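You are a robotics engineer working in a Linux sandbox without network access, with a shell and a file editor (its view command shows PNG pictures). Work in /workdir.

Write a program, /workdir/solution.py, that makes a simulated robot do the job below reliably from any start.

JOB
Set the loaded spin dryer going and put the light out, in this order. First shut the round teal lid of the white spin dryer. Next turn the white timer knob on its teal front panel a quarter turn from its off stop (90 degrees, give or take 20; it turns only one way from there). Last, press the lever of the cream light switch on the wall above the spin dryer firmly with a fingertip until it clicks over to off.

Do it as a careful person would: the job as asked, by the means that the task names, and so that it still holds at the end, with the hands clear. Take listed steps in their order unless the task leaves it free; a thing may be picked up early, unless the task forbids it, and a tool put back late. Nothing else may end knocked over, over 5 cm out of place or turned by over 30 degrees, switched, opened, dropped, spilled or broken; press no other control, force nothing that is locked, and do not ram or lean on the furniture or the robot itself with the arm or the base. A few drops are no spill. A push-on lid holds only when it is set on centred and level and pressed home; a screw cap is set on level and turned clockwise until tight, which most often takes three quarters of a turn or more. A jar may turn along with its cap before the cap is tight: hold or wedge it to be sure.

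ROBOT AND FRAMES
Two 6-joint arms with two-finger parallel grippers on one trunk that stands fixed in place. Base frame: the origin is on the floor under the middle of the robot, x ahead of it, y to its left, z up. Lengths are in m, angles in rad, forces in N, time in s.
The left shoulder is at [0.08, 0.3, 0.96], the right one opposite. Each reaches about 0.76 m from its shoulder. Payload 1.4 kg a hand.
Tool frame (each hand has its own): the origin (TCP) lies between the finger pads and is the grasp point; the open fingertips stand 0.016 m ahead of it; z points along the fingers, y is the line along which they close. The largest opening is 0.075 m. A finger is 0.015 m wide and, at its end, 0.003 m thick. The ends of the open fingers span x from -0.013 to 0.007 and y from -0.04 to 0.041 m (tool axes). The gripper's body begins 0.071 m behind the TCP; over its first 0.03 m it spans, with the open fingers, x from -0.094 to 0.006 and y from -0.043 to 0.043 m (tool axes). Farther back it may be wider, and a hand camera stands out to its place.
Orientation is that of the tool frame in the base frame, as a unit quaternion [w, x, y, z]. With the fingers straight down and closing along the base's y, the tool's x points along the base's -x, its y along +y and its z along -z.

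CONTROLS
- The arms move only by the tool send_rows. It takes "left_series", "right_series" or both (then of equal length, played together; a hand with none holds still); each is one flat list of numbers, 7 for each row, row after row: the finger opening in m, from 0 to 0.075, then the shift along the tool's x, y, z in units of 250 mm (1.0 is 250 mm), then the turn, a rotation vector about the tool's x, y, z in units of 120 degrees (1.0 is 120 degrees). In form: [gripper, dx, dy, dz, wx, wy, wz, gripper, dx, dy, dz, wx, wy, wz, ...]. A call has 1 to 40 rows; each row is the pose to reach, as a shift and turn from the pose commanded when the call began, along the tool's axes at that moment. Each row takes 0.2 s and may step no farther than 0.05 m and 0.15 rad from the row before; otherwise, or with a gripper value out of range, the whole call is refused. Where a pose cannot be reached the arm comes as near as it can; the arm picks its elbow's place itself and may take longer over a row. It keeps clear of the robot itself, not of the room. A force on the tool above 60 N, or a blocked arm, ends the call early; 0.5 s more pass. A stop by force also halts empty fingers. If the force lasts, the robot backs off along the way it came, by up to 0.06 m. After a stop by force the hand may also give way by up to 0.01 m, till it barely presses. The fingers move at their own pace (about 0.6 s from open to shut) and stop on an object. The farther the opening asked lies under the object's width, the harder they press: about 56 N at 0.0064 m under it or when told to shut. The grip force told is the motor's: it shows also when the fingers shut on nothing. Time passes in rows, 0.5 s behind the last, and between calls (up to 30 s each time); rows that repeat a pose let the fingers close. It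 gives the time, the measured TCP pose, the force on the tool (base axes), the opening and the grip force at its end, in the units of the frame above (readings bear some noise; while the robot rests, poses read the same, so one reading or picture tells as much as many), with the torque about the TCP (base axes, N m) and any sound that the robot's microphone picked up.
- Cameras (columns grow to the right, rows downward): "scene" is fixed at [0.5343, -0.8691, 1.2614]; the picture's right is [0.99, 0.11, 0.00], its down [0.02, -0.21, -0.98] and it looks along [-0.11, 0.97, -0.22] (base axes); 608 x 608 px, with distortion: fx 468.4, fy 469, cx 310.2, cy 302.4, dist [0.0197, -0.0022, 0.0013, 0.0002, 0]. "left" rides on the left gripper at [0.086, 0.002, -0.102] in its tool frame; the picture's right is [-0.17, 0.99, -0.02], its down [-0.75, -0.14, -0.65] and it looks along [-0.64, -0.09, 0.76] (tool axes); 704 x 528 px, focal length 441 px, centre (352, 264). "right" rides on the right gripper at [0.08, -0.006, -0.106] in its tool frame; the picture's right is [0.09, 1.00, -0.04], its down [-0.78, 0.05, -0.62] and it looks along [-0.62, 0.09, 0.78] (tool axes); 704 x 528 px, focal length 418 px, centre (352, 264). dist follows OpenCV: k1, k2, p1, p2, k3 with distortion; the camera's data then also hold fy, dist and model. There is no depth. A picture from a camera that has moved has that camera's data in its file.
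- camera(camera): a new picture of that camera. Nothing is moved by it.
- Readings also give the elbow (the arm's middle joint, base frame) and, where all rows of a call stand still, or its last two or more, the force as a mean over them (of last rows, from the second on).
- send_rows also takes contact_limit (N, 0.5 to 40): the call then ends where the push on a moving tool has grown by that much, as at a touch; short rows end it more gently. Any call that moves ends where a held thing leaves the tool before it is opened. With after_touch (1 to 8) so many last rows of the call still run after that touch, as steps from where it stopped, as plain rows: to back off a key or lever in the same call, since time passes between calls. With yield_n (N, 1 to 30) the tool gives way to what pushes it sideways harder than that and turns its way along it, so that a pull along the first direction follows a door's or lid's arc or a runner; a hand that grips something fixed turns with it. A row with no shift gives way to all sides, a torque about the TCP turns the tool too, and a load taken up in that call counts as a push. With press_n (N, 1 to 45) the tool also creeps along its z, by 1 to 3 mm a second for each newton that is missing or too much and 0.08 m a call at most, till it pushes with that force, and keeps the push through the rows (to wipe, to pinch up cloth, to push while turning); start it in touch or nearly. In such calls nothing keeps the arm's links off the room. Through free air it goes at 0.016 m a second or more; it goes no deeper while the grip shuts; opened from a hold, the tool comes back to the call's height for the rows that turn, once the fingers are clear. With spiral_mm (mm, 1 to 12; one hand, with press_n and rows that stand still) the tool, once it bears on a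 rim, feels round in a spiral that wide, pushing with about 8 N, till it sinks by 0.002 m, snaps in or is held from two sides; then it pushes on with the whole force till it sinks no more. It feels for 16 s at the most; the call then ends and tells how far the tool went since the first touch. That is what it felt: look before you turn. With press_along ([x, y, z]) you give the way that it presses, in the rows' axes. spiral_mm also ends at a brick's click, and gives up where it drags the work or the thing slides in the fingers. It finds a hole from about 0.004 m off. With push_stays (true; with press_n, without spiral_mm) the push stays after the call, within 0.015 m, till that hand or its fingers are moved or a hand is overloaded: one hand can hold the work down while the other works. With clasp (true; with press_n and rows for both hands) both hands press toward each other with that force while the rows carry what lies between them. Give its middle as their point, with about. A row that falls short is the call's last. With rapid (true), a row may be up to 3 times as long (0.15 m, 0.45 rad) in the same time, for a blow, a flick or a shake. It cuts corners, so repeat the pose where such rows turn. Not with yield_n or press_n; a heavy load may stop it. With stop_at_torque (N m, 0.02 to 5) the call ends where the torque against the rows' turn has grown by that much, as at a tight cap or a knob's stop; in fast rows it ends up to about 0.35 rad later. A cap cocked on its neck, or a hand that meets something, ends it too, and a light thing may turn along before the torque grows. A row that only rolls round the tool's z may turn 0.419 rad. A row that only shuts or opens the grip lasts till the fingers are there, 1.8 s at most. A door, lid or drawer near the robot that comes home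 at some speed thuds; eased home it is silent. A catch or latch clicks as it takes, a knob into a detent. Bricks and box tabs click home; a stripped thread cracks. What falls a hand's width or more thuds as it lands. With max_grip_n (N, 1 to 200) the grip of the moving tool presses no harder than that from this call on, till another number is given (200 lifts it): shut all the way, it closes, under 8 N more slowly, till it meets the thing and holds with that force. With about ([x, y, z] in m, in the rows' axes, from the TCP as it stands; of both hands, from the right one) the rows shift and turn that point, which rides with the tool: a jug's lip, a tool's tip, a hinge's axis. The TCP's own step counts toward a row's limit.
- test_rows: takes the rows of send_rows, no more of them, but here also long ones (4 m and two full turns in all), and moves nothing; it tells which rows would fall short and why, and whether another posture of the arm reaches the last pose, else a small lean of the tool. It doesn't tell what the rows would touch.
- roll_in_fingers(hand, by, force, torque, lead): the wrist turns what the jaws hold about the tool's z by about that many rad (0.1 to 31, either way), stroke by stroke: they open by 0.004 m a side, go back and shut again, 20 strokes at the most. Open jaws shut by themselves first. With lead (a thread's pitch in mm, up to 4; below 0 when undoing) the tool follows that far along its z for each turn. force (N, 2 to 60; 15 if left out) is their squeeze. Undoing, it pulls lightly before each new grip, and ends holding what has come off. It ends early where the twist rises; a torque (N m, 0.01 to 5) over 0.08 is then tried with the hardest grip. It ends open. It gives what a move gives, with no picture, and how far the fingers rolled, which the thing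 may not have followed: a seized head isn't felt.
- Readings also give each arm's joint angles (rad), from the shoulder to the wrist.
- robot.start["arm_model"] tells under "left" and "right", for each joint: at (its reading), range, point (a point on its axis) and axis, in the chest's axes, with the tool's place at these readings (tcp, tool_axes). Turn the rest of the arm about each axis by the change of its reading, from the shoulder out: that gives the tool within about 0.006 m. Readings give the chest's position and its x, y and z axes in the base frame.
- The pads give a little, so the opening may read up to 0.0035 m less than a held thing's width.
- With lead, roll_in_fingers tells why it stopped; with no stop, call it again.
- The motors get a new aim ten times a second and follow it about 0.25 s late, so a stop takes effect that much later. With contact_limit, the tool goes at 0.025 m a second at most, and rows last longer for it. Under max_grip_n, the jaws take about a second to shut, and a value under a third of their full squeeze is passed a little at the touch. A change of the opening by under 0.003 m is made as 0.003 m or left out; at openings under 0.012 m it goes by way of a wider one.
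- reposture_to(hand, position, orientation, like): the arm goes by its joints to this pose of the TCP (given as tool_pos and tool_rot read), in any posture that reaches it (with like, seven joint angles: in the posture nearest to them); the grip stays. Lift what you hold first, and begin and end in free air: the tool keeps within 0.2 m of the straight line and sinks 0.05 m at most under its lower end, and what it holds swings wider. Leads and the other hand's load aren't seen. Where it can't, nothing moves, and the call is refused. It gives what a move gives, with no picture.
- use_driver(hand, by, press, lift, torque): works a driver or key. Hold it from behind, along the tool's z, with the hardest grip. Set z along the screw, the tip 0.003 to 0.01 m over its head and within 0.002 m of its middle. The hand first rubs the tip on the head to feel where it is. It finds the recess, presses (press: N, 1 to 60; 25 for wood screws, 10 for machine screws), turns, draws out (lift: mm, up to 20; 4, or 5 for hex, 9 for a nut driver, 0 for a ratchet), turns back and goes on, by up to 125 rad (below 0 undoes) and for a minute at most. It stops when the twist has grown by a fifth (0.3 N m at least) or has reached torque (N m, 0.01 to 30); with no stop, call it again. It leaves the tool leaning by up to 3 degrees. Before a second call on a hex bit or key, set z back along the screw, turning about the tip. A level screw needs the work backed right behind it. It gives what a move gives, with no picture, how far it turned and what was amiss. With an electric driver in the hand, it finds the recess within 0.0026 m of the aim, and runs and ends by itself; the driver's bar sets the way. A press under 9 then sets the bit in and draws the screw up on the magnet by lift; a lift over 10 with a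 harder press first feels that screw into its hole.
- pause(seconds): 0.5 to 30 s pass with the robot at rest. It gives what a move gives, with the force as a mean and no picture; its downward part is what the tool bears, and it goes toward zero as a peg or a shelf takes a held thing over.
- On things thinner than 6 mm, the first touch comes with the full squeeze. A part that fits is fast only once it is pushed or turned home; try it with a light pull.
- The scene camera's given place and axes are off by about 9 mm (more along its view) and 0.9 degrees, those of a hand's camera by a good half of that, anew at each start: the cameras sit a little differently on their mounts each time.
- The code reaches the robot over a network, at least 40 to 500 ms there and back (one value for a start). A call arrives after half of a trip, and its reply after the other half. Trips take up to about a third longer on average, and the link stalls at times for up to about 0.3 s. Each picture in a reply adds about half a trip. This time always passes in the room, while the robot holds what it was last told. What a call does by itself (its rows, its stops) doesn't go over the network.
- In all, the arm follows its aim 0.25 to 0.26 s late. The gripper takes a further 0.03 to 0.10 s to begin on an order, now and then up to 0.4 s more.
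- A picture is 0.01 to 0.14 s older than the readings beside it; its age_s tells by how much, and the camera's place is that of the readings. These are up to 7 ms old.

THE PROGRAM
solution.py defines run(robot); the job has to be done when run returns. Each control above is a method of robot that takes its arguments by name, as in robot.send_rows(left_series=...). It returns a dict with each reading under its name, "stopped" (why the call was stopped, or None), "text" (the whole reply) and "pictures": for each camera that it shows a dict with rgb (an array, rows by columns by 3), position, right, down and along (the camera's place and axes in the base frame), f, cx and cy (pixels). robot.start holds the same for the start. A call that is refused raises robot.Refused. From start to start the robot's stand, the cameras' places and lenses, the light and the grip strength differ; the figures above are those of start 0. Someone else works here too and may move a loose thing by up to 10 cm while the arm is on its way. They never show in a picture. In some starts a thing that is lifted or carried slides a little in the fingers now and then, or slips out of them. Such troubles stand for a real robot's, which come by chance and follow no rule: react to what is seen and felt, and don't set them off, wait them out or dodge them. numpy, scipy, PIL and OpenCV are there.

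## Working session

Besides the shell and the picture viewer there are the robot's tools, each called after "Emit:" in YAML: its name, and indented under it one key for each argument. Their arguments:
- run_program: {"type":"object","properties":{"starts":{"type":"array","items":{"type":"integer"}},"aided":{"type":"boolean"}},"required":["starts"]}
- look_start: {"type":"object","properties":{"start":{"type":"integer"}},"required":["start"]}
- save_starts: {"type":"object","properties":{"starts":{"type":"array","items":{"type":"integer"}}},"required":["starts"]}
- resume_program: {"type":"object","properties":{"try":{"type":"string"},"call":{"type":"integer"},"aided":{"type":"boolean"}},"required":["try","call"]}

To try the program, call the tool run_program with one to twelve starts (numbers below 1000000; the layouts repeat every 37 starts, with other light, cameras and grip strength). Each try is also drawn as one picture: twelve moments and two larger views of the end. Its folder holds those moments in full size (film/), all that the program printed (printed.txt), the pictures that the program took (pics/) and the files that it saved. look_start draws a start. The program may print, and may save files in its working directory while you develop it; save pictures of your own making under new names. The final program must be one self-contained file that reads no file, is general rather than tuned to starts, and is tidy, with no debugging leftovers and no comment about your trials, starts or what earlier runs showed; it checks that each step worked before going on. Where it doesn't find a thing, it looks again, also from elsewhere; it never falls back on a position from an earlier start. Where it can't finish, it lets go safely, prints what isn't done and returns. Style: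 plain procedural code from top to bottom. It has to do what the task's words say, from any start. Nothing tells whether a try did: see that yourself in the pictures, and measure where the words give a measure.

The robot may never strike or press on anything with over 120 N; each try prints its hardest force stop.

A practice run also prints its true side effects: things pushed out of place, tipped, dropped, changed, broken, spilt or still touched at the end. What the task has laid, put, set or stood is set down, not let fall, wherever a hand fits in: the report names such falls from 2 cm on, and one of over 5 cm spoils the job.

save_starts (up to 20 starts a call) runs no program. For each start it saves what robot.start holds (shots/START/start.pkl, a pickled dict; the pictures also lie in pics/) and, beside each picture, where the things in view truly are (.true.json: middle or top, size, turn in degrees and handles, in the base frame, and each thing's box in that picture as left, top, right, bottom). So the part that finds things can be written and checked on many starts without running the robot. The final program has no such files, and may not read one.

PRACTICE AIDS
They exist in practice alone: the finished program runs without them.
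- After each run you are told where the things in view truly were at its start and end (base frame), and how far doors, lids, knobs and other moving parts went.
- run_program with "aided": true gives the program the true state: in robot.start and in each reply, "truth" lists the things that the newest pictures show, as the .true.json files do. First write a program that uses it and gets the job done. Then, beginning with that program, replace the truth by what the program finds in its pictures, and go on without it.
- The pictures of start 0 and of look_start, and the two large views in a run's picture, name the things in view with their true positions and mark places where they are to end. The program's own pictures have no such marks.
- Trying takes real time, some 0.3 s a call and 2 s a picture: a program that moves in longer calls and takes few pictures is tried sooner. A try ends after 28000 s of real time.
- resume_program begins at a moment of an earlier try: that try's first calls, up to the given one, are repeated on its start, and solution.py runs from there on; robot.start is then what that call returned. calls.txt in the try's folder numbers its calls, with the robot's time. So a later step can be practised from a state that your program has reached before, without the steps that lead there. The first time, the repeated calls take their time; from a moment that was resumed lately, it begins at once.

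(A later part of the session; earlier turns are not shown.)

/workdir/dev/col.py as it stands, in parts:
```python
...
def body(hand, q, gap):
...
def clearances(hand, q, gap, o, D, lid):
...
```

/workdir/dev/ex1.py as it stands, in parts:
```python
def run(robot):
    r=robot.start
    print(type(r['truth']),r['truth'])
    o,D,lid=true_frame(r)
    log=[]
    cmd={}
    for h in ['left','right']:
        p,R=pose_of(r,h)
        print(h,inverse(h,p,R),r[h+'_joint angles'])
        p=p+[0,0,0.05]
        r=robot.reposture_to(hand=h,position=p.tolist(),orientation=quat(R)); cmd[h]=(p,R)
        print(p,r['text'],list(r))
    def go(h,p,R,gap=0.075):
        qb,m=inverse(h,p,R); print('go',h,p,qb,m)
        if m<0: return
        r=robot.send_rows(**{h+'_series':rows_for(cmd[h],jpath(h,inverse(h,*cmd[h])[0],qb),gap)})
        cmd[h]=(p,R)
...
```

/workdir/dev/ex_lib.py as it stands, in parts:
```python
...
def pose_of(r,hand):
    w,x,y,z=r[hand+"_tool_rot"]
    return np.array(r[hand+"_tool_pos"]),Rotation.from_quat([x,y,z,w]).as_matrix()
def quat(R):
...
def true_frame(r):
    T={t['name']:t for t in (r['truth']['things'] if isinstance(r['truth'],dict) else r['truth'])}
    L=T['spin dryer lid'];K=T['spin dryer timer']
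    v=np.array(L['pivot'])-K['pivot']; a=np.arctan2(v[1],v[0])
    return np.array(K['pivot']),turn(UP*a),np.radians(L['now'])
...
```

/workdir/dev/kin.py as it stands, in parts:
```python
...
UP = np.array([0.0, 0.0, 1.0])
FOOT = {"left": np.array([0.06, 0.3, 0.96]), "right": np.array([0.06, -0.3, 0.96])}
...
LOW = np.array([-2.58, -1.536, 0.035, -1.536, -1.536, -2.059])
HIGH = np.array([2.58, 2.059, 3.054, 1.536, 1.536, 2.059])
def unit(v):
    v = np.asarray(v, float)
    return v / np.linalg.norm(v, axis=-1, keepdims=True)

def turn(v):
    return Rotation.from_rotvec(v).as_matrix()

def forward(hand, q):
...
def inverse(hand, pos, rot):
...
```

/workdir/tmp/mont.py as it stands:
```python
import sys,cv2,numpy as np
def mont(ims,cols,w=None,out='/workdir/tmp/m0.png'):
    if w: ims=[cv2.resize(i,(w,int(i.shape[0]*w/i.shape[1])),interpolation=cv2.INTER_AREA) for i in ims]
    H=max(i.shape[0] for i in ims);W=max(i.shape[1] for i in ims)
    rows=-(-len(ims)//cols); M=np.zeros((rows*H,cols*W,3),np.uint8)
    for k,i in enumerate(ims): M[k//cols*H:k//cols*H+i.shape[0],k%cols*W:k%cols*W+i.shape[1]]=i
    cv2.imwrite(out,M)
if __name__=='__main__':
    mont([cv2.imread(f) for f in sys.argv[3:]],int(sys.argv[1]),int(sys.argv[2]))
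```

Emit:
run_program:
  starts: [24]
  aided: true

```text
start 24: the program crashed; ended at 161 s after 87 calls; force stops 0; side effects: none; picture: runs/006_start24/film.png
truly, at the start (base frame, m): spin dryer lid middle [0.772, 0.179, 0.984], turned to 86.1 degrees (shut 0.0, open 88.0); spin dryer timer middle [0.528, -0.073, 0.673], turned to 0.0 degrees (shut 0.0, open 180.0); sink light switch middle [0.711, 0.318, 1.252], turned to 36.0 degrees (shut 0.0, open 36.0); spin dryer plug middle [0.687, 0.35, 0.618], turned -44.0 degrees; spin dryer basket middle [0.671, 0.075, 0.625], turned to 0.0 degrees (shut 0.0, open 360.0)
truly, at the end (base frame, m): spin dryer lid middle [0.67, 0.073, 0.81], turned to -0.0 degrees (shut 0.0, open 88.0); spin dryer timer middle [0.528, -0.073, 0.673], turned to 3.9 degrees (shut 0.0, open 180.0); sink light switch middle [0.711, 0.318, 1.252], turned to 36.0 degrees (shut 0.0, open 36.0); measuring jug middle [0.843, 0.088, 1.368], turned 40.0 degrees
truly, parts that move: spin dryer lid turns from 0 (shut) to 88 (open) degrees: 86.1 at the start, -0 to 86.1 on the way, -0 at the end; spin dryer timer turns from 0 (shut) to 180 (open) degrees: 0 at the start, 0 to 44.8 on the way, 3.9 at the end; sink light switch turns from 0 (shut) to 36 (open) degrees: 36 at the start, 36 to 36 on the way, 36 at the end; spin dryer basket turns from 0 (shut) to 360 (open) degrees: 0 at the start, 0 to 18698.5 on the way, 18698.5 at the end
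36.0] [] []
turn11.5 t 109.1 pos [-0.0342 -0.0004  0.0001] err [-0.0127 -0.0002 -0.0006] [1.1 1.3 1.1] F [-15.1  -0.5  13. ] M [ 0.07 -0.09  0.13] g 0.0097 0.1 None [-0.0, 12.0, 36.0] [] []
turn22.9 t 110.5 pos [-0.0352  0.0032 -0.0005] err [-0.0136  0.0035 -0.0011] [2.6 1.7 0.5] F [-10.4   1.9   8. ] M [-0.06 -0.05  0.  ] g 0.0 45.1 None [-0.0, 10.5, 36.0] [] []
turn34.4 t 111.9 pos [-0.0357  0.0032 -0.0025] err [-0.0141  0.0036 -0.0031] [2.6 2.  0.5] F [-9.1  1.2  6.7] M [-0.   -0.04  0.06] g 0.0 44.9 None [-0.0, 10.5, 36.0] [] []
turn45.8 t 113.3 pos [-0.0369  0.0033 -0.004 ] err [-0.0153  0.0039 -0.0044] [3.2 2.4 0.6] F [-9.7  0.5  7. ] M [ 0.01  0.06 -0.02] g 0.0 44.5 None [-0.0, 10.5, 36.0] [] []
open t 115.2 pos [-0.0415 -0.0097 -0.0219] err [-0.0199 -0.0092 -0.0223] [ 1.   4.9 -3.2] F [-7.1 -3.8 -0.9] M [ 0.07 -0.03  0.03] g 0.0745 0.0 None [-0.0, 10.5, 36.0] [] []
 t 116.2 pos [-0.0683 -0.0173  0.0074] err [-0.0028  0.0021 -0.008 ] [ 1.   1.3 -0.4] F [ 3.7 -2.7 -5.8] M [ 0.02  0.07 -0.12] g 0.075 0.0 None [-0.0, 5.4, 36.0] [] []
 t 119.4 pos [-0.1298 -0.0041  0.0531] err [-0.0029  0.0017 -0.0049] [ 0.9  0.7 -0. ] F [ 1.3 -1.  -4.1] M [ 0.06  0.02 -0.03] g 0.075 0.1 None [-0.0, 3.9, 36.0] [] []
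tuck t 123.9 pos [-0.339   0.0521  0.3264] err [ 0.0007 -0.0005 -0.0025] [0.1 0.4 0.2] F [ 0.8  0.3 -4. ] M [-0.06 -0.11  0.02] g 0.075 0.2 None [-0.0, 3.9, 36.0] [] []
 t 154.5 pos [-0.339   0.0522  0.3263] err [ 0.0007 -0.0003 -0.0026] [0.2 0.3 0.2] F [ 0.6  0.3 -1.7] M [-0.03 -0.07  0.04] g 0.075 0.0 None [-0.0, 3.9, 36.0] [] []
tuck t 155.9 pos [0.078  0.4551 0.3295] err [-0.0018 -0.0002  0.0006] [-0.1 -0.1 -1.2] F [-0.3  0.1  0.2] M [ 0.04  0.01 -0.02] g 0.0 44.7 None [-0.0, 3.9, 36.0] [] []
sw t 159.4 pos [0.3149 0.2153 0.6149] err [-0.0022  0.0014  0.0038] [-0.3 -0.4 -0.2] F [-4.7  6.7 -9.8] M [-0.09 -0.03 -0.05] g 0.0 44.5 None [-0.0, 3.9, 36.0] [] []
Traceback (most recent call last):
  File "solution.py", line 197, in run
    go(h,*sw(.08,.03),tag='sw');pic('left');go(h,*sw(.03,.03),tag='sw');pic('left')
                                            ~~^^^^^^^^^^^^^^^^^^^^^^^^^
  File "solution.py", line 139, in go
    assert m>0,(tag,qb)
           ^^^
AssertionError: ('sw', array([ 0.0164,  0.7216,  0.24  ,  0.8067,  0.0208, -0.0042]))
```

```bash
cd /workdir/runs/006_start24 && sed -n 12,43p printed.txt | cut -c1-230; ls pics/*.png | tr '\n' ' '; python3 /workdir/tmp/mont.py 3 600 $(ls pics/*right.png | tail -7) $(ls pics/*scene.png | tail -2)
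```

```text
above t 36.4 pos [0.2046 0.0641 0.3644] err [-0.0025  0.0004  0.0049] [-0.3 -0.3 -0.5] F [ 2.1 -2.4  1.1] M [ 0.06  0.07 -0.05] g 0.0 44.2 None [35.7, 0.0, 36.0] [] []
press30.0 t 38.2 pos [0.1444 0.0624 0.2836] err [ 0.0089 -0.0014  0.0015] [-0.4 -0.6  0.9] F [ 3.4 -6.   1.7] M [0.04 0.04 0.02] g 0.0 44.4 None [26.5, 0.0, 36.0] [] []
press20.0 t 40.0 pos [0.1235 0.0615 0.2557] err [ 0.0068 -0.0019  0.0128] [-1.7 -1.3  0.8] F [-1.4  5.8  0.9] M [-0.04 -0.08  0.  ] g 0.0 44.1 None [18.5, 0.0, 36.0] [] []
press10.0 t 41.8 pos [0.1098 0.0606 0.2112] err [ 0.0046 -0.0024  0.0101] [-1.4 -1.   0.6] F [-0.7  4.9  1.6] M [-0.07 -0.04  0.04] g 0.0 44.3 None [7.5, 0.0, 36.0] [] []
press5.0 t 43.6 pos [0.1072 0.0608 0.1878] err [ 0.005  -0.0019  0.0082] [-1.5 -0.9  0.7] F [-0.6  4.3  1.2] M [-0.1  -0.1   0.05] g 0.0 44.2 None [2.0, 0.0, 36.0] [] []
press2.0 t 45.5 pos [0.1065 0.0609 0.1787] err [ 0.0051 -0.0016  0.0121] [-1.5 -1.   0.7] F [-0.2  7.2  3.8] M [ 0.03  0.01 -0.03] g 0.0 44.8 None [-0.0, 0.0, 36.0] [] []
press0.0 t 47.3 pos [0.1067 0.0603 0.1776] err [ 0.0055 -0.0021  0.0197] [-1.7 -1.   0.7] F [-1.7  9.6  5.3] M [0.04 0.01 0.  ] g 0.0 44.7 None [-0.0, 0.0, 36.0] [] []
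press-2.0 t 49.1 pos [0.1066 0.0602 0.1768] err [ 0.0054 -0.0021  0.0278] [-1.7 -1.   0.7] F [-1.4  6.7  9.6] M [ 0.2   0.1  -0.02] g 0.0 44.0 None [-0.0, 0.0, 36.0] [] []
press-4.0 t 50.9 pos [0.1067 0.0601 0.1761] err [ 0.0052 -0.0023  0.036 ] [-1.7 -1.   0.7] F [-1.1  6.  11.8] M [ 0.17  0.1  -0.04] g 0.0 44.0 None [-0.0, 0.0, 36.0] [] []
press-6.0 t 52.7 pos [0.1069 0.0602 0.1749] err [ 0.0047 -0.0021  0.0437] [-1.7 -1.   0.6] F [-2.2 10.4 14.7] M [ 0.29  0.14 -0.02] g 0.0 44.4 None [-0.0, 0.0, 36.0] [] []
press-8.0 t 54.5 pos [0.1068 0.06   0.1741] err [ 0.0037 -0.0023  0.0517] [-1.7 -1.   0.5] F [-3.1 11.7 18.2] M [0.41 0.2  0.  ] g 0.0 44.4 None [-0.0, 0.0, 36.0] [] []
up t 58.4 pos [0.121  0.0609 0.2528] err [-0.0005 -0.0026 -0.0019] [-0.  -0.3 -0.2] F [ 1.9 -4.3 -1.2] M [-0.07 -0.01 -0.08] g 0.0 44.6 None [-0.0, 0.0, 36.0] [] []
tuck t 61.0 pos [0.0006 0.402  0.3303] err [-0.0002 -0.0025  0.0014] [-0.2 -0.   0.2] F [ 0.5 -2.3  2.8] M [-0.02  0.04  0.04] g 0.0 44.4 None [-0.0, 0.0, 36.0] [] []
pre t 65.5 pos [-0.1254 -0.0099  0.0618] err [ 0.0015 -0.0041  0.0038] [-0.3 -0.1 -0.5] F [ 0.9 -1.2  4.5] M [0.14 0.1  0.  ] g 0.075 0.1 None [-0.0, 0.0, 36.0] [] []
pre t 67.8 pos [-0.0643 -0.0054  0.0304] err [ 0.0012 -0.0029  0.0058] [-0.6 -0.8  0.3] F [-3.6  0.4  4.7] M [-0.07 -0.08  0.07] g 0.075 0.1 None [-0.0, 0.0, 36.0] [] []
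in t 70.9 pos [-0.0339 -0.0031  0.011 ] err [-0.0124 -0.0031  0.0103] [ 2.5 -0.2  0.5] F [-19.5   0.5  17.5] M [ 0.39 -0.2   0.48] g 0.0601 0.7 None [-0.0, -0.0, 36.0] [] []
grip t 78.6 pos [-0.0332  0.0023  0.0095] err [-0.0116  0.0024  0.0088] [ 2.7 -0.2  2.9] F [-17.4  -0.4  14. ] M [ 0.17 -0.19  0.69] g 0.0264 27.5 None [-0.0, 0.9, 36.0] [] []
turn11.5 t 81.2 pos [-0.0339  0.0019  0.0069] err [-0.0123  0.0021  0.0062] [ 1.7 -0.5  3.1] F [-16.7   1.8  12.6] M [-0.06 -0.34  0.55] g 0.0262 26.3 None [-0.0, 11.3, 36.0] [] []
turn22.9 t 82.6 pos [-0.0345  0.0021  0.005 ] err [-0.013   0.0024  0.0044] [ 1.  -0.6  3.3] F [-12.9   0.3   7.5] M [-0.21 -0.48  0.58] g 0.0262 26.6 None [-0.0, 22.1, 36.0] [] []
turn34.4 t 84.0 pos [-0.0354  0.0032  0.0029] err [-0.0139  0.0036  0.0023] [ 0.9 -1.   3.1] F [-13.2   0.4   7.2] M [-0.17 -0.63  0.47] g 0.0262 26.7 None [-0.0, 33.3, 36.0] [] []
turn45.8 t 85.4 pos [-0.0364  0.0042  0.0012] err [-0.0148  0.0047  0.0008] [ 0.9 -1.   3.4] F [-12.1   1.3   6.3] M [-0.09 -0.47  0.35] g 0.0261 25.1 None [-0.0, 44.8, 36.0] [] []
open t 88.3 pos [-0.0385 -0.0037 -0.01  ] err [-0.017  -0.0031 -0.0104] [ 1.1  2.  -0.3] F [-8.  -2.8  0.5] M [-0.17 -0.36  0.15] g 0.0597 0.0 None [-0.0, 44.3, 36.0] [] []
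 t 98.9 pos [-0.0385 -0.0037 -0.01  ] err [-0.017  -0.0031 -0.0104] [ 1.1  2.  -0.3] F [-7.6 -3.   0.6] M [-0.2  -0.27  0.16] g 0.0598 0.0 None [-0.0, 44.0, 36.0] [] []
back t 101.3 pos [-0.0337 -0.0138  0.004 ] err [-0.0121 -0.0137  0.0033] [ 2.3  0.4 -0.9] F [-11.7  -6.2   6.9] M [ 0.61 -0.02  0.44] g 0.0598 0.0 None [-0.0, -0.0, 36.0] [] []
grip t 107.7 pos [-0.0335 -0.0012  0.0033] err [-0.012  -0.0012  0.0026] [2.9 0.5 1.3] F [-13.   -2.1   9.7] M [ 0.1  -0.21  0.41] g 0.0139 25.9 None [-0.0, 2.3, 36.0] [] []
turn11.5 t 109.1 pos [-0.0342 -0.0004  0.0001] err [-0.0127 -0.0002 -0.0006] [1.1 1.3 1.1] F [-15.1  -0.5  13. ] M [ 0.07 -0.09  0.13] g 0.0097 0.1 None [-0.0, 12.0, 36.0] [] []
turn22.9 t 110.5 pos [-0.0352  0.0032 -0.0005] err [-0.0136  0.0035 -0.0011] [2.6 1.7 0.5] F [-10.4   1.9   8. ] M [-0.06 -0.05  0.  ] g 0.0 45.1 None [-0.0, 10.5, 36.0] [] []
turn34.4 t 111.9 pos [-0.0357  0.0032 -0.0025] err [-0.0141  0.0036 -0.0031] [2.6 2.  0.5] F [-9.1  1.2  6.7] M [-0.   -0.04  0.06] g 0.0 44.9 None [-0.0, 10.5, 36.0] [] []
turn45.8 t 113.3 pos [-0.0369  0.0033 -0.004 ] err [-0.0153  0.0039 -0.0044] [3.2 2.4 0.6] F [-9.7  0.5  7. ] M [ 0.01  0.06 -0.02] g 0.0 44.5 None [-0.0, 10.5, 36.0] [] []
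open t 115.2 pos [-0.0415 -0.0097 -0.0219] err [-0.0199 -0.0092 -0.0223] [ 1.   4.9 -3.2] F [-7.1 -3.8 -0.9] M [ 0.07 -0.03  0.03] g 0.0745 0.0 None [-0.0, 10.5, 36.0] [] []
 t 116.2 pos [-0.0683 -0.0173  0.0074] err [-0.0028  0.0021 -0.008 ] [ 1.   1.3 -0.4] F [ 3.7 -2.7 -5.8] M [ 0.02  0.07 -0.12] g 0.075 0.0 None [-0.0, 5.4, 36.0] [] []
 t 119.4 pos [-0.1298 -0.0041  0.0531] err [-0.0029  0.0017 -0.0049] [ 0.9  0.7 -0. ] F [ 1.3 -1.  -4.1] M [ 0.06  0.02 -0.03] g 0.075 0.1 None [-0.0, 3.9, 36.0] [] []
pics/000_left.png pics/000_right.png pics/000_scene.png pics/007_scene.png pics/009_left.png pics/011_right.png pics/015_left.png pics/018_left.png pics/022_left.png pics/024_scene.png pics/032_left.png pics/050_left.png pics/053_scene.png pics/058_scene.png pics/061_right.png pics/065_right.png pics/068_right.png pics/072_right.png pics/079_right.png pics/094_right.png pics/097_right.png pics/105_left.png 
```

View /workdir/tmp/m0.png

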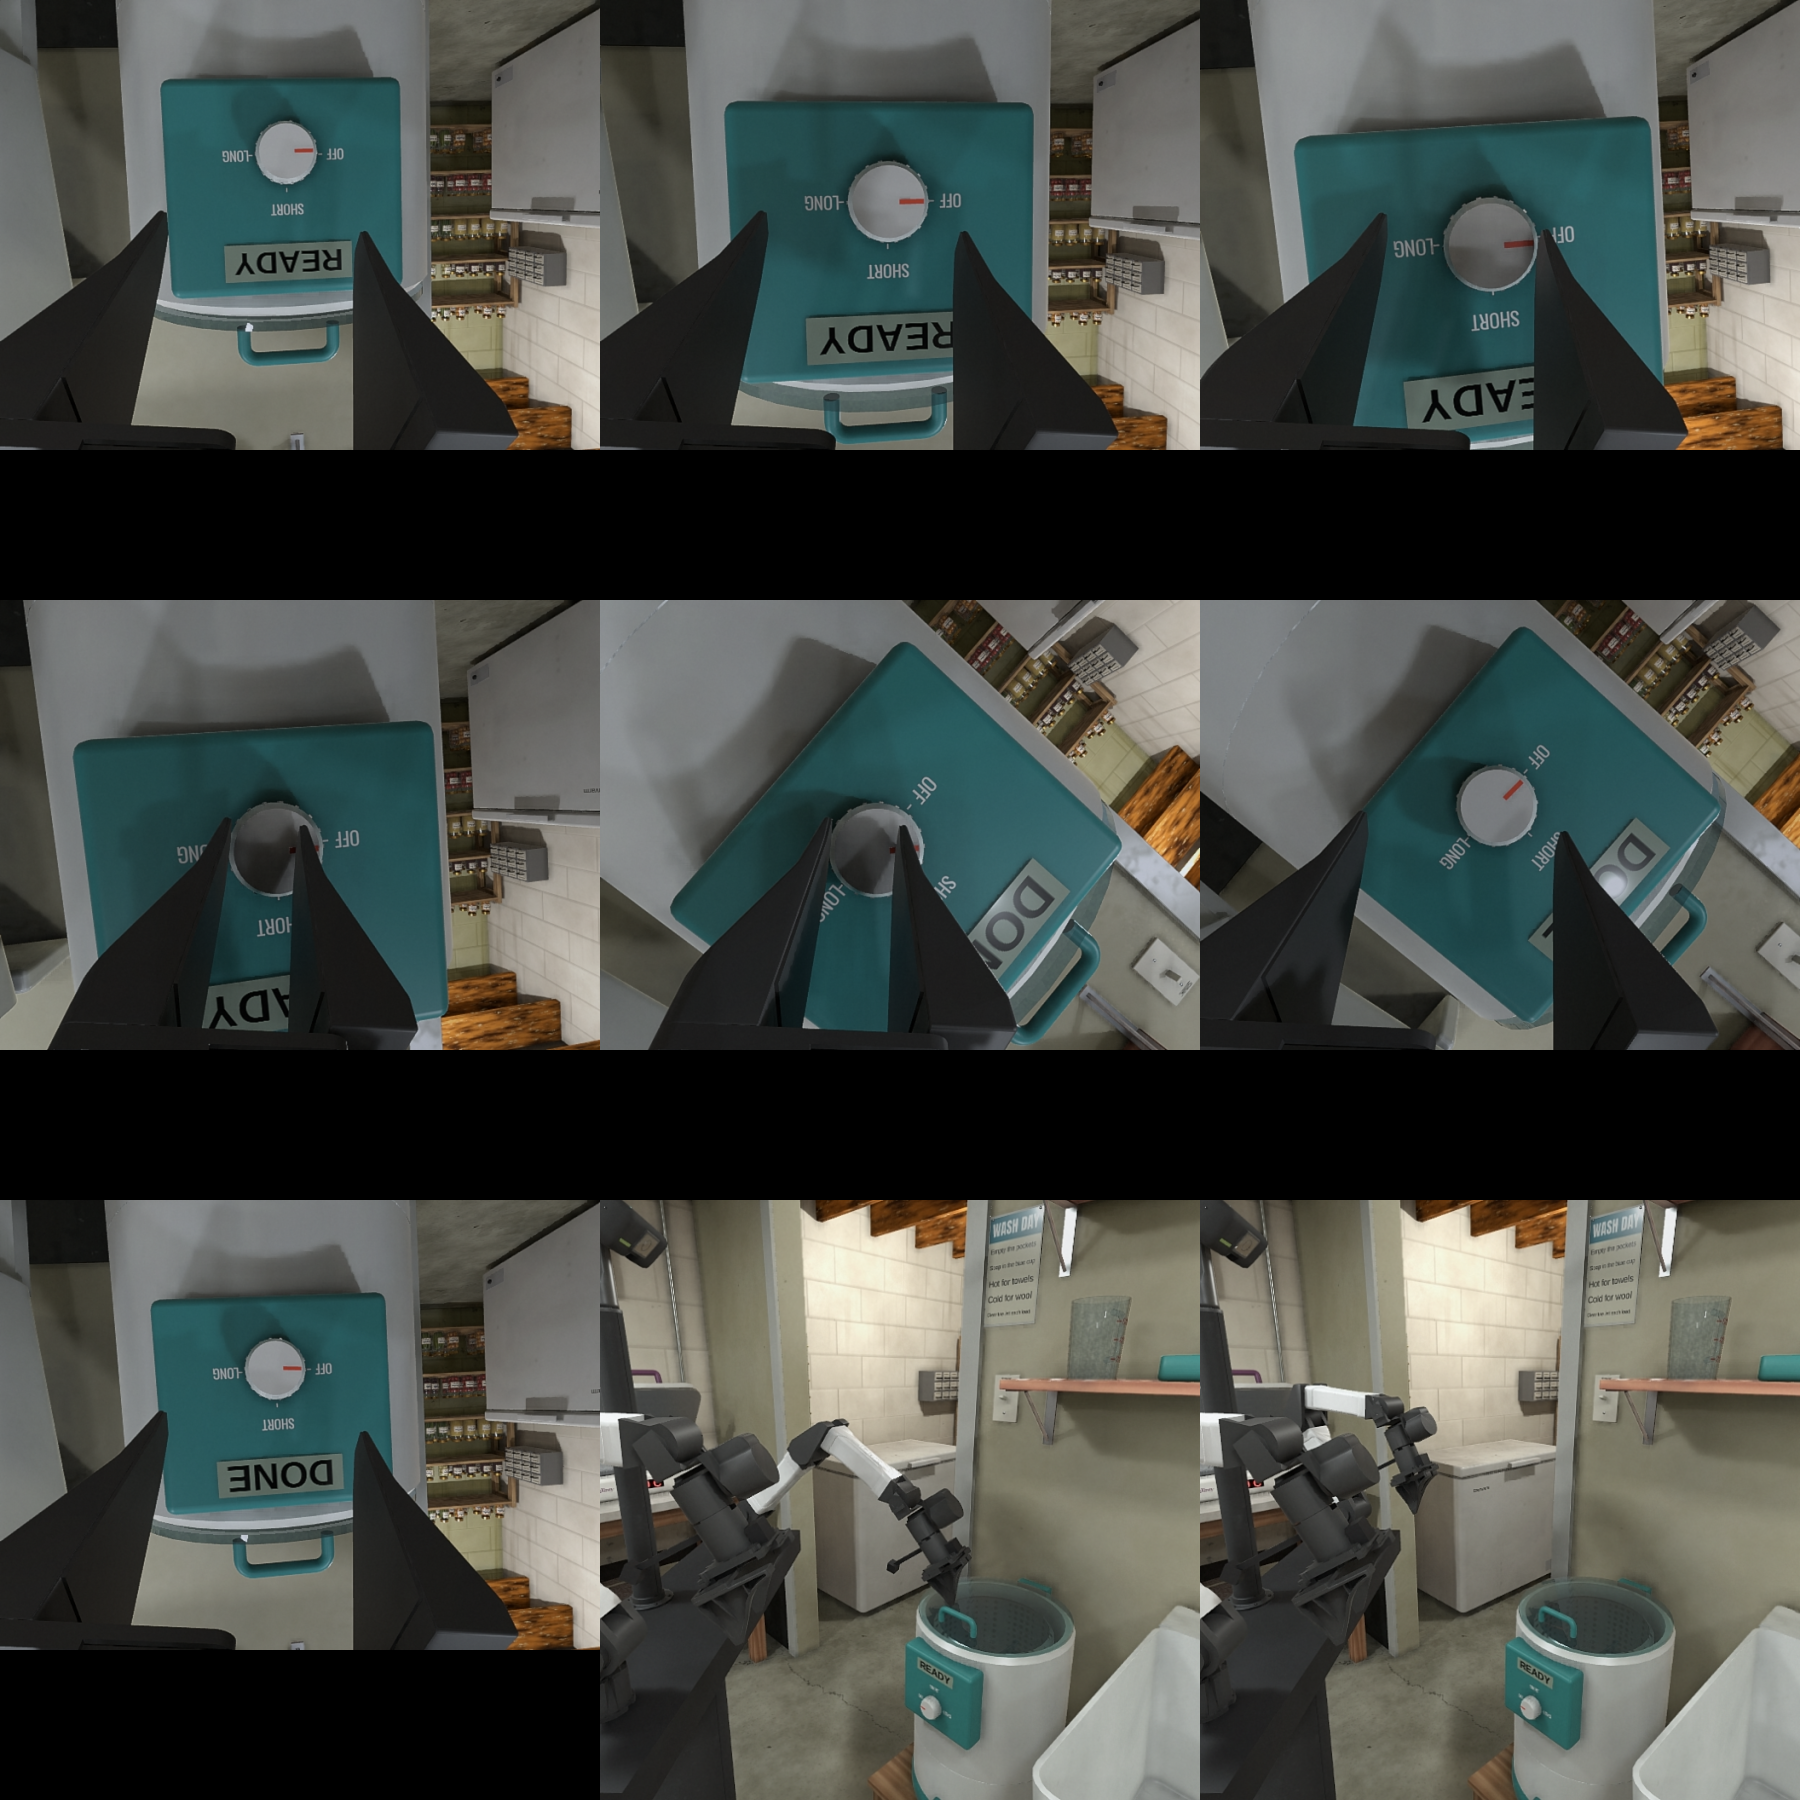

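```bash
cd /workdir/runs/006_start24 && python3 /workdir/tmp/mont.py 3 600 pics/007_scene.png pics/009_left.png pics/011_right.png pics/015_left.png pics/018_left.png pics/022_left.png pics/032_left.png pics/050_left.png pics/105_left.png
```

```text
(no output)
```

View /workdir/tmp/m0.png

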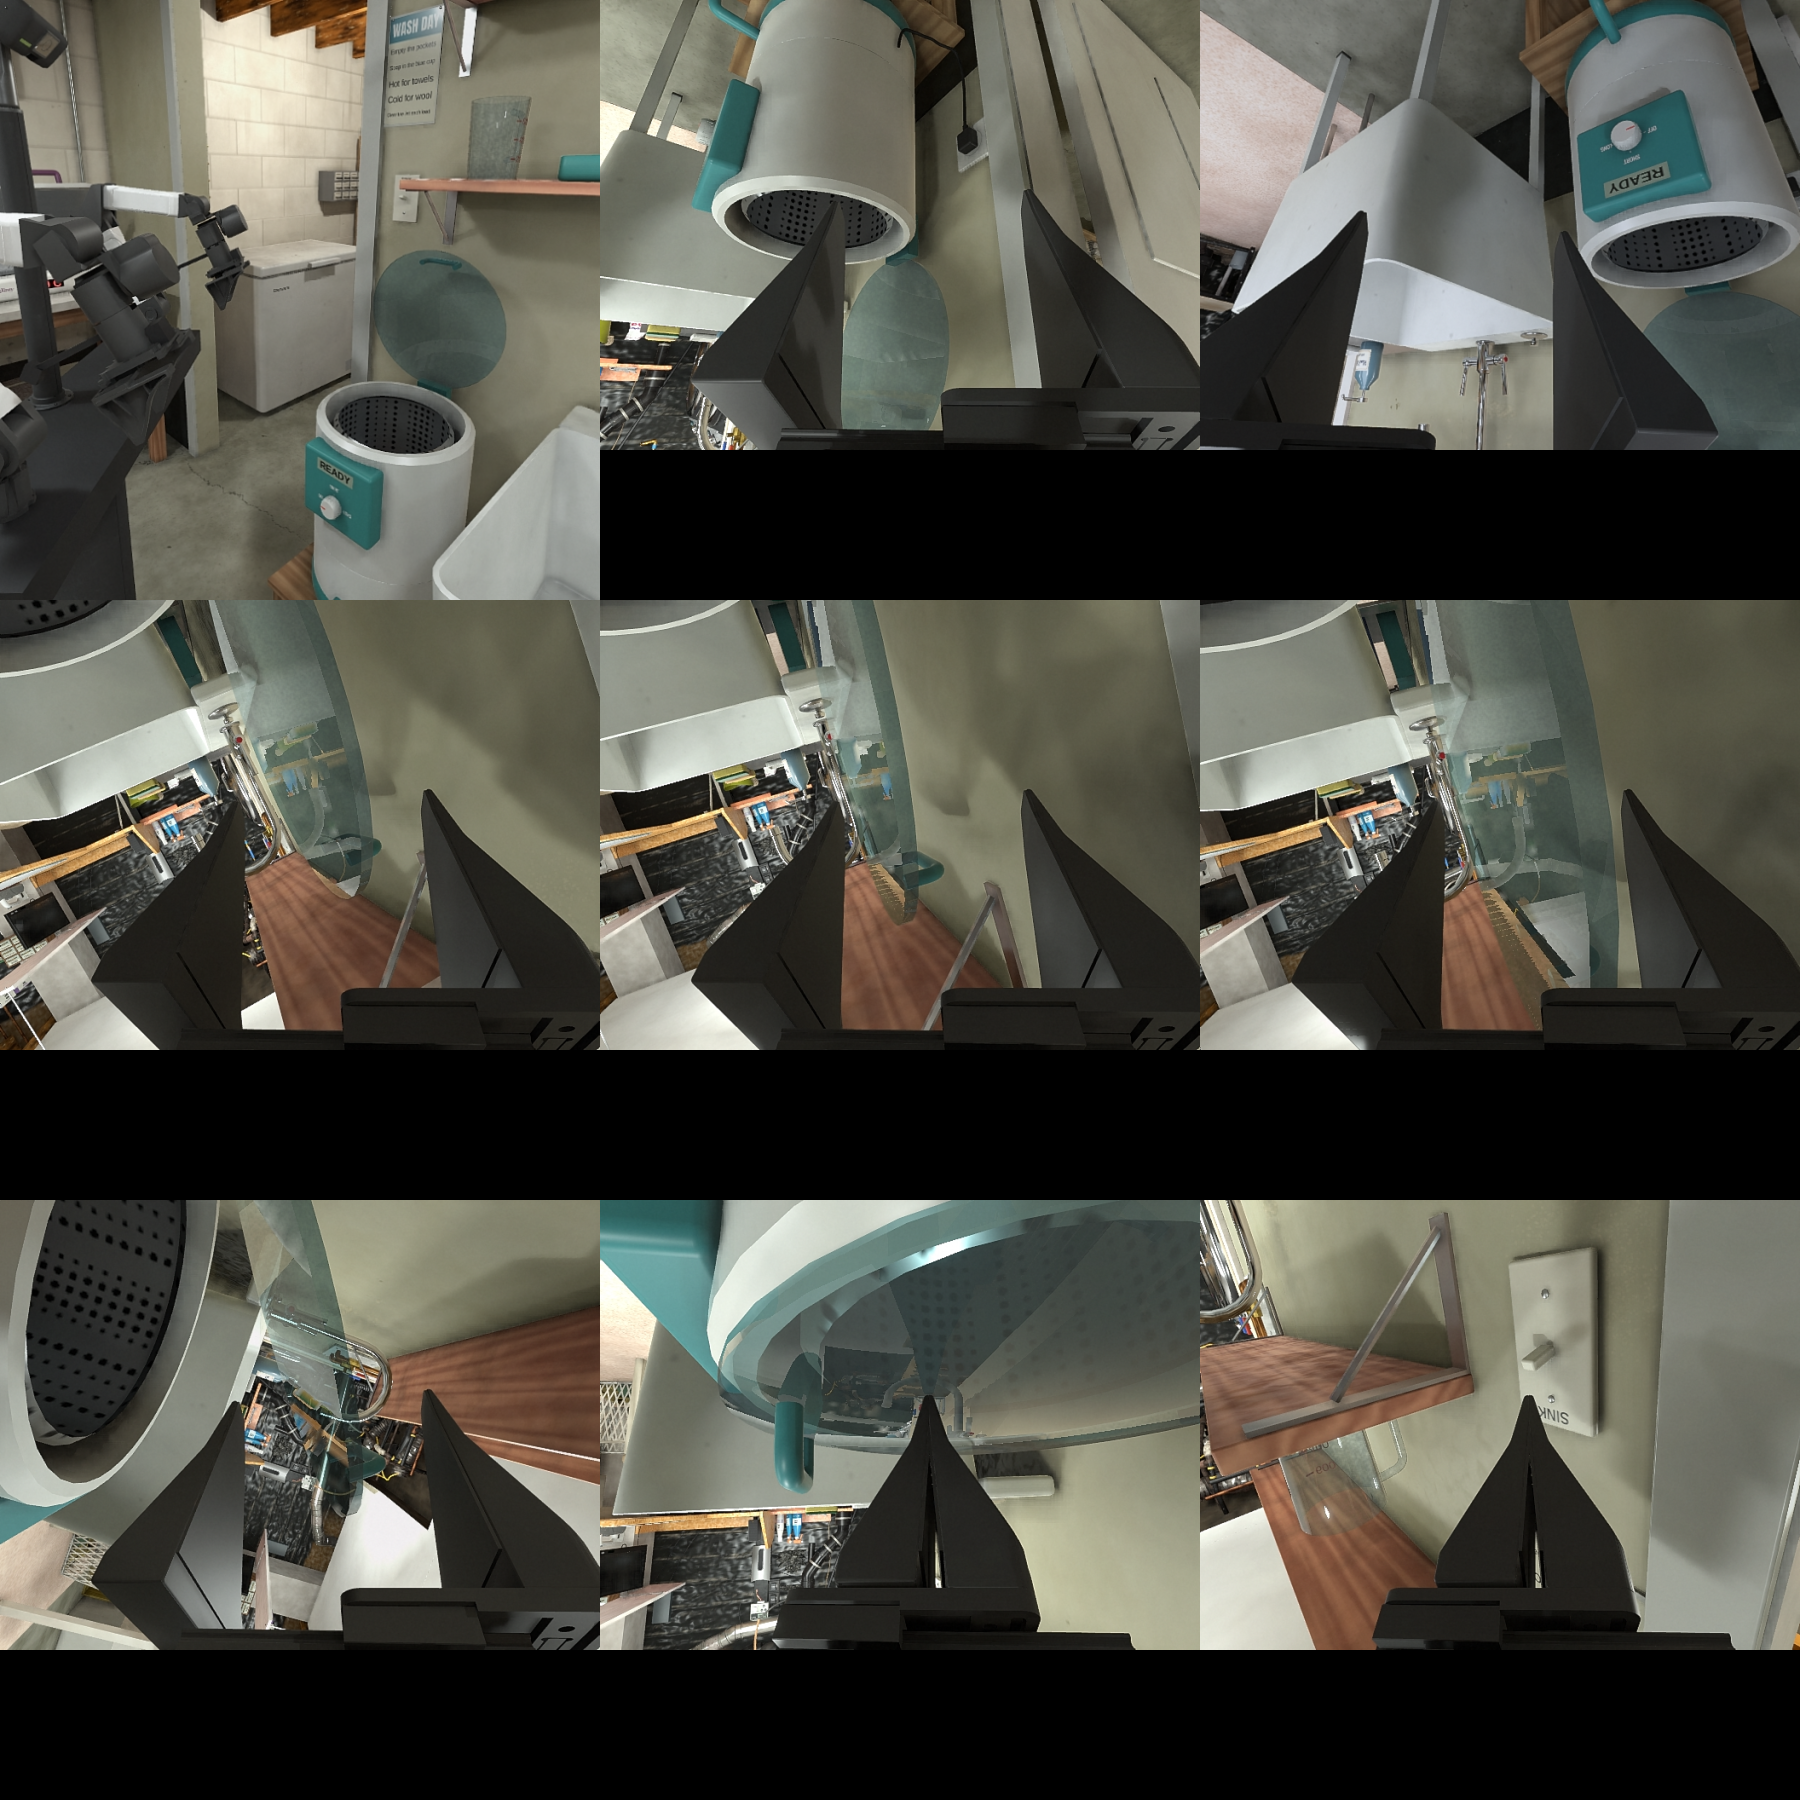

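```bash
cd /workdir/dev && cat > mot.py <<'E'
def frame(z, x_hint):
    z = unit(z)
    y = unit(np.cross(z, x_hint))
    return np.stack([np.cross(y, z), y, np.broadcast_to(z, y.shape)], -1)

def grid(*axes):
    return [g.ravel() for g in np.meshgrid(*axes, indexing="ij")]

def read_pose(job, hand):
    w, x, y, z = job["read"][hand + "_tool_rot"]
    return np.array(job["read"][hand + "_tool_pos"]), Rotation.from_quat([x, y, z, w]).as_matrix()

def clearance(job, hand, q, gap, ignore=()):
    c = clearances(hand, q, gap, *job["dryer"], job["lid"])
    other = "left" if hand == "right" else "right"
    pts, radii = body(hand, q, gap)
    op, orad = body(other, inverse(other, *job["aim"][other])[0], job["gap"][other])
    k = [0, 2, 4, 13, -7, -6, -4, -2]
    c["arm"] = (np.linalg.norm(pts[..., None, :] - op[k], axis=-1) - 0.06).min(-1) - radii
    return np.min([v.min(-1) for n, v in c.items() if n not in ignore], 0)

def anchor(job, hand):
    pos, rot = read_pose(job, hand)
    x, y, z, w = Rotation.from_matrix(rot).as_quat().tolist()
    job["read"] = job["robot"].reposture_to(hand=hand, position=pos.tolist(), orientation=[w, x, y, z], like=job["read"][hand + "_joint angles"])
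    job["aim"][hand] = (pos, rot)

def play(job, hand, pos, rot, gap=None, **options):
    if gap is not None:
        job["gap"][hand] = gap
    for i in range(0, len(pos), 20):
        p, r = pos[i:i + 20], rot[i:i + 20]
        p0, r0 = job["aim"][hand]
        rows = np.c_[np.full(len(p), job["gap"][hand]), (p - p0) @ r0 / 0.25, Rotation.from_matrix(r0.T @ r).as_rotvec() / np.radians(120)]
        job["read"] = job["robot"].send_rows(**{hand + "_series": rows.ravel().tolist()}, **options)
        job["aim"][hand] = (p[-1], r[-1])
        assert not job["read"]["stopped"], job["read"]["text"]

def joint_line(hand, a, b):
    for n in range(2, 200):
        pos, rot, _ = forward(hand, np.linspace(a, b, n))
        twist = Rotation.from_matrix(np.swapaxes(rot[:-1], 1, 2) @ rot[1:]).magnitude()
        if np.linalg.norm(np.diff(pos, axis=0), axis=1).max() < 0.035 and twist.max() < 0.12 and abs(b - a).max() < 0.15 * n:
            return pos[1:], rot[1:]

def travel(job, hand, goal, gap):
    here = inverse(hand, *job["aim"][hand])[0]
    wide = max(gap, job["gap"][hand])
    rng = np.random.default_rng(0)
    via = np.clip((here + goal) / 2 + rng.normal(size=(300, 6)) * np.linspace(0, 0.7, 300)[:, None], LOW + [0.1, 0.3, 0.5, 0.1, 0.2, 0.1], HIGH - 0.15)
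    t = np.linspace(0, 1, 12)[:, None, None]
    path = np.concatenate([here + t * (via - here), via + t * (goal - via)])
    room = clearance(job, hand, path, wide)
    cost = 300 * np.maximum(0.05 - room, 0).mean(0) + 300 * np.maximum(0.03 - room, 0).max(0) + np.linalg.norm(via - here, axis=1) + np.linalg.norm(goal - via, axis=1)
    best = cost.argmin()
    legs = [joint_line(hand, here, via[best]), joint_line(hand, via[best], goal)]
    play(job, hand, *(np.concatenate(part) for part in zip(*legs)), gap)
    return room[:, best].min()
E
cat > ex3.py <<'E'
def run(robot):
    r=robot.start
    o,D,lid=true_frame(r)
    job={'robot':robot,'read':r,'aim':{},'gap':{'left':.075,'right':.075},'dryer':(o,D),'lid':lid}
    log=[]
    def pic(c):
        log.append((c,{k:v for k,v in robot.pause(seconds=.5).items() if k!='truth'},robot.camera(camera=c)['pictures'][c]))
    for c in r['pictures']: log.append((c,{k:v for k,v in r.items() if k!='pictures'},r['pictures'][c]))
    for h in ['left','right']: anchor(job,h)
    for h in ['left','right']:
        q=inverse(h,*job['aim'][h])[0]
        play(job,h,*joint_line(h,q,np.array([q[0],-.6,2.2,1.0,0,0])))
    pic('scene')
    rng=np.random.default_rng(1)
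    for h in ['left','right']:
        T=o+D@[.12,0,.1]
        d=T-FOOT[h];tk=np.array([np.arctan2(d[1],d[0]),-.6,2.2,1.0,0,0])
        travel(job,h,tk,.075);pic(h)
        C=T+rng.uniform([-.6,-.6,0],[.6,.6,.5],(4000,3))
        dist=np.linalg.norm(C-T,axis=1);C=C[(dist>.33)&(dist<.6)]
        R=frame(T-C,-UP)@turn(rng.normal(size=(len(C),1))*UP*.6)@turn([0,.45,0])
        q,m=inverse(h,C-R@[.083,0,-.104],R)
        q=q[(m>.15)&(clearance(job,h,q,.075)>.06)&(q[:,1]>-.9)]
        chosen=[tk]
        for k in range(5):
            if len(q)==0: break
            g=q[np.min([np.linalg.norm(q-c,axis=1) for c in chosen],0).argmax()];chosen.append(g)
            print(h,g,travel(job,h,g,.075),read_pose(job,h)[0]-job['aim'][h][0]);pic(h)
        travel(job,h,tk,.075)
    pickle.dump((o,D,lid,log),open('log.pkl','wb'))
E
cat kin.py col.py ex_lib.py mot.py ex3.py > ../solution.py
```

```text
(no output)
```

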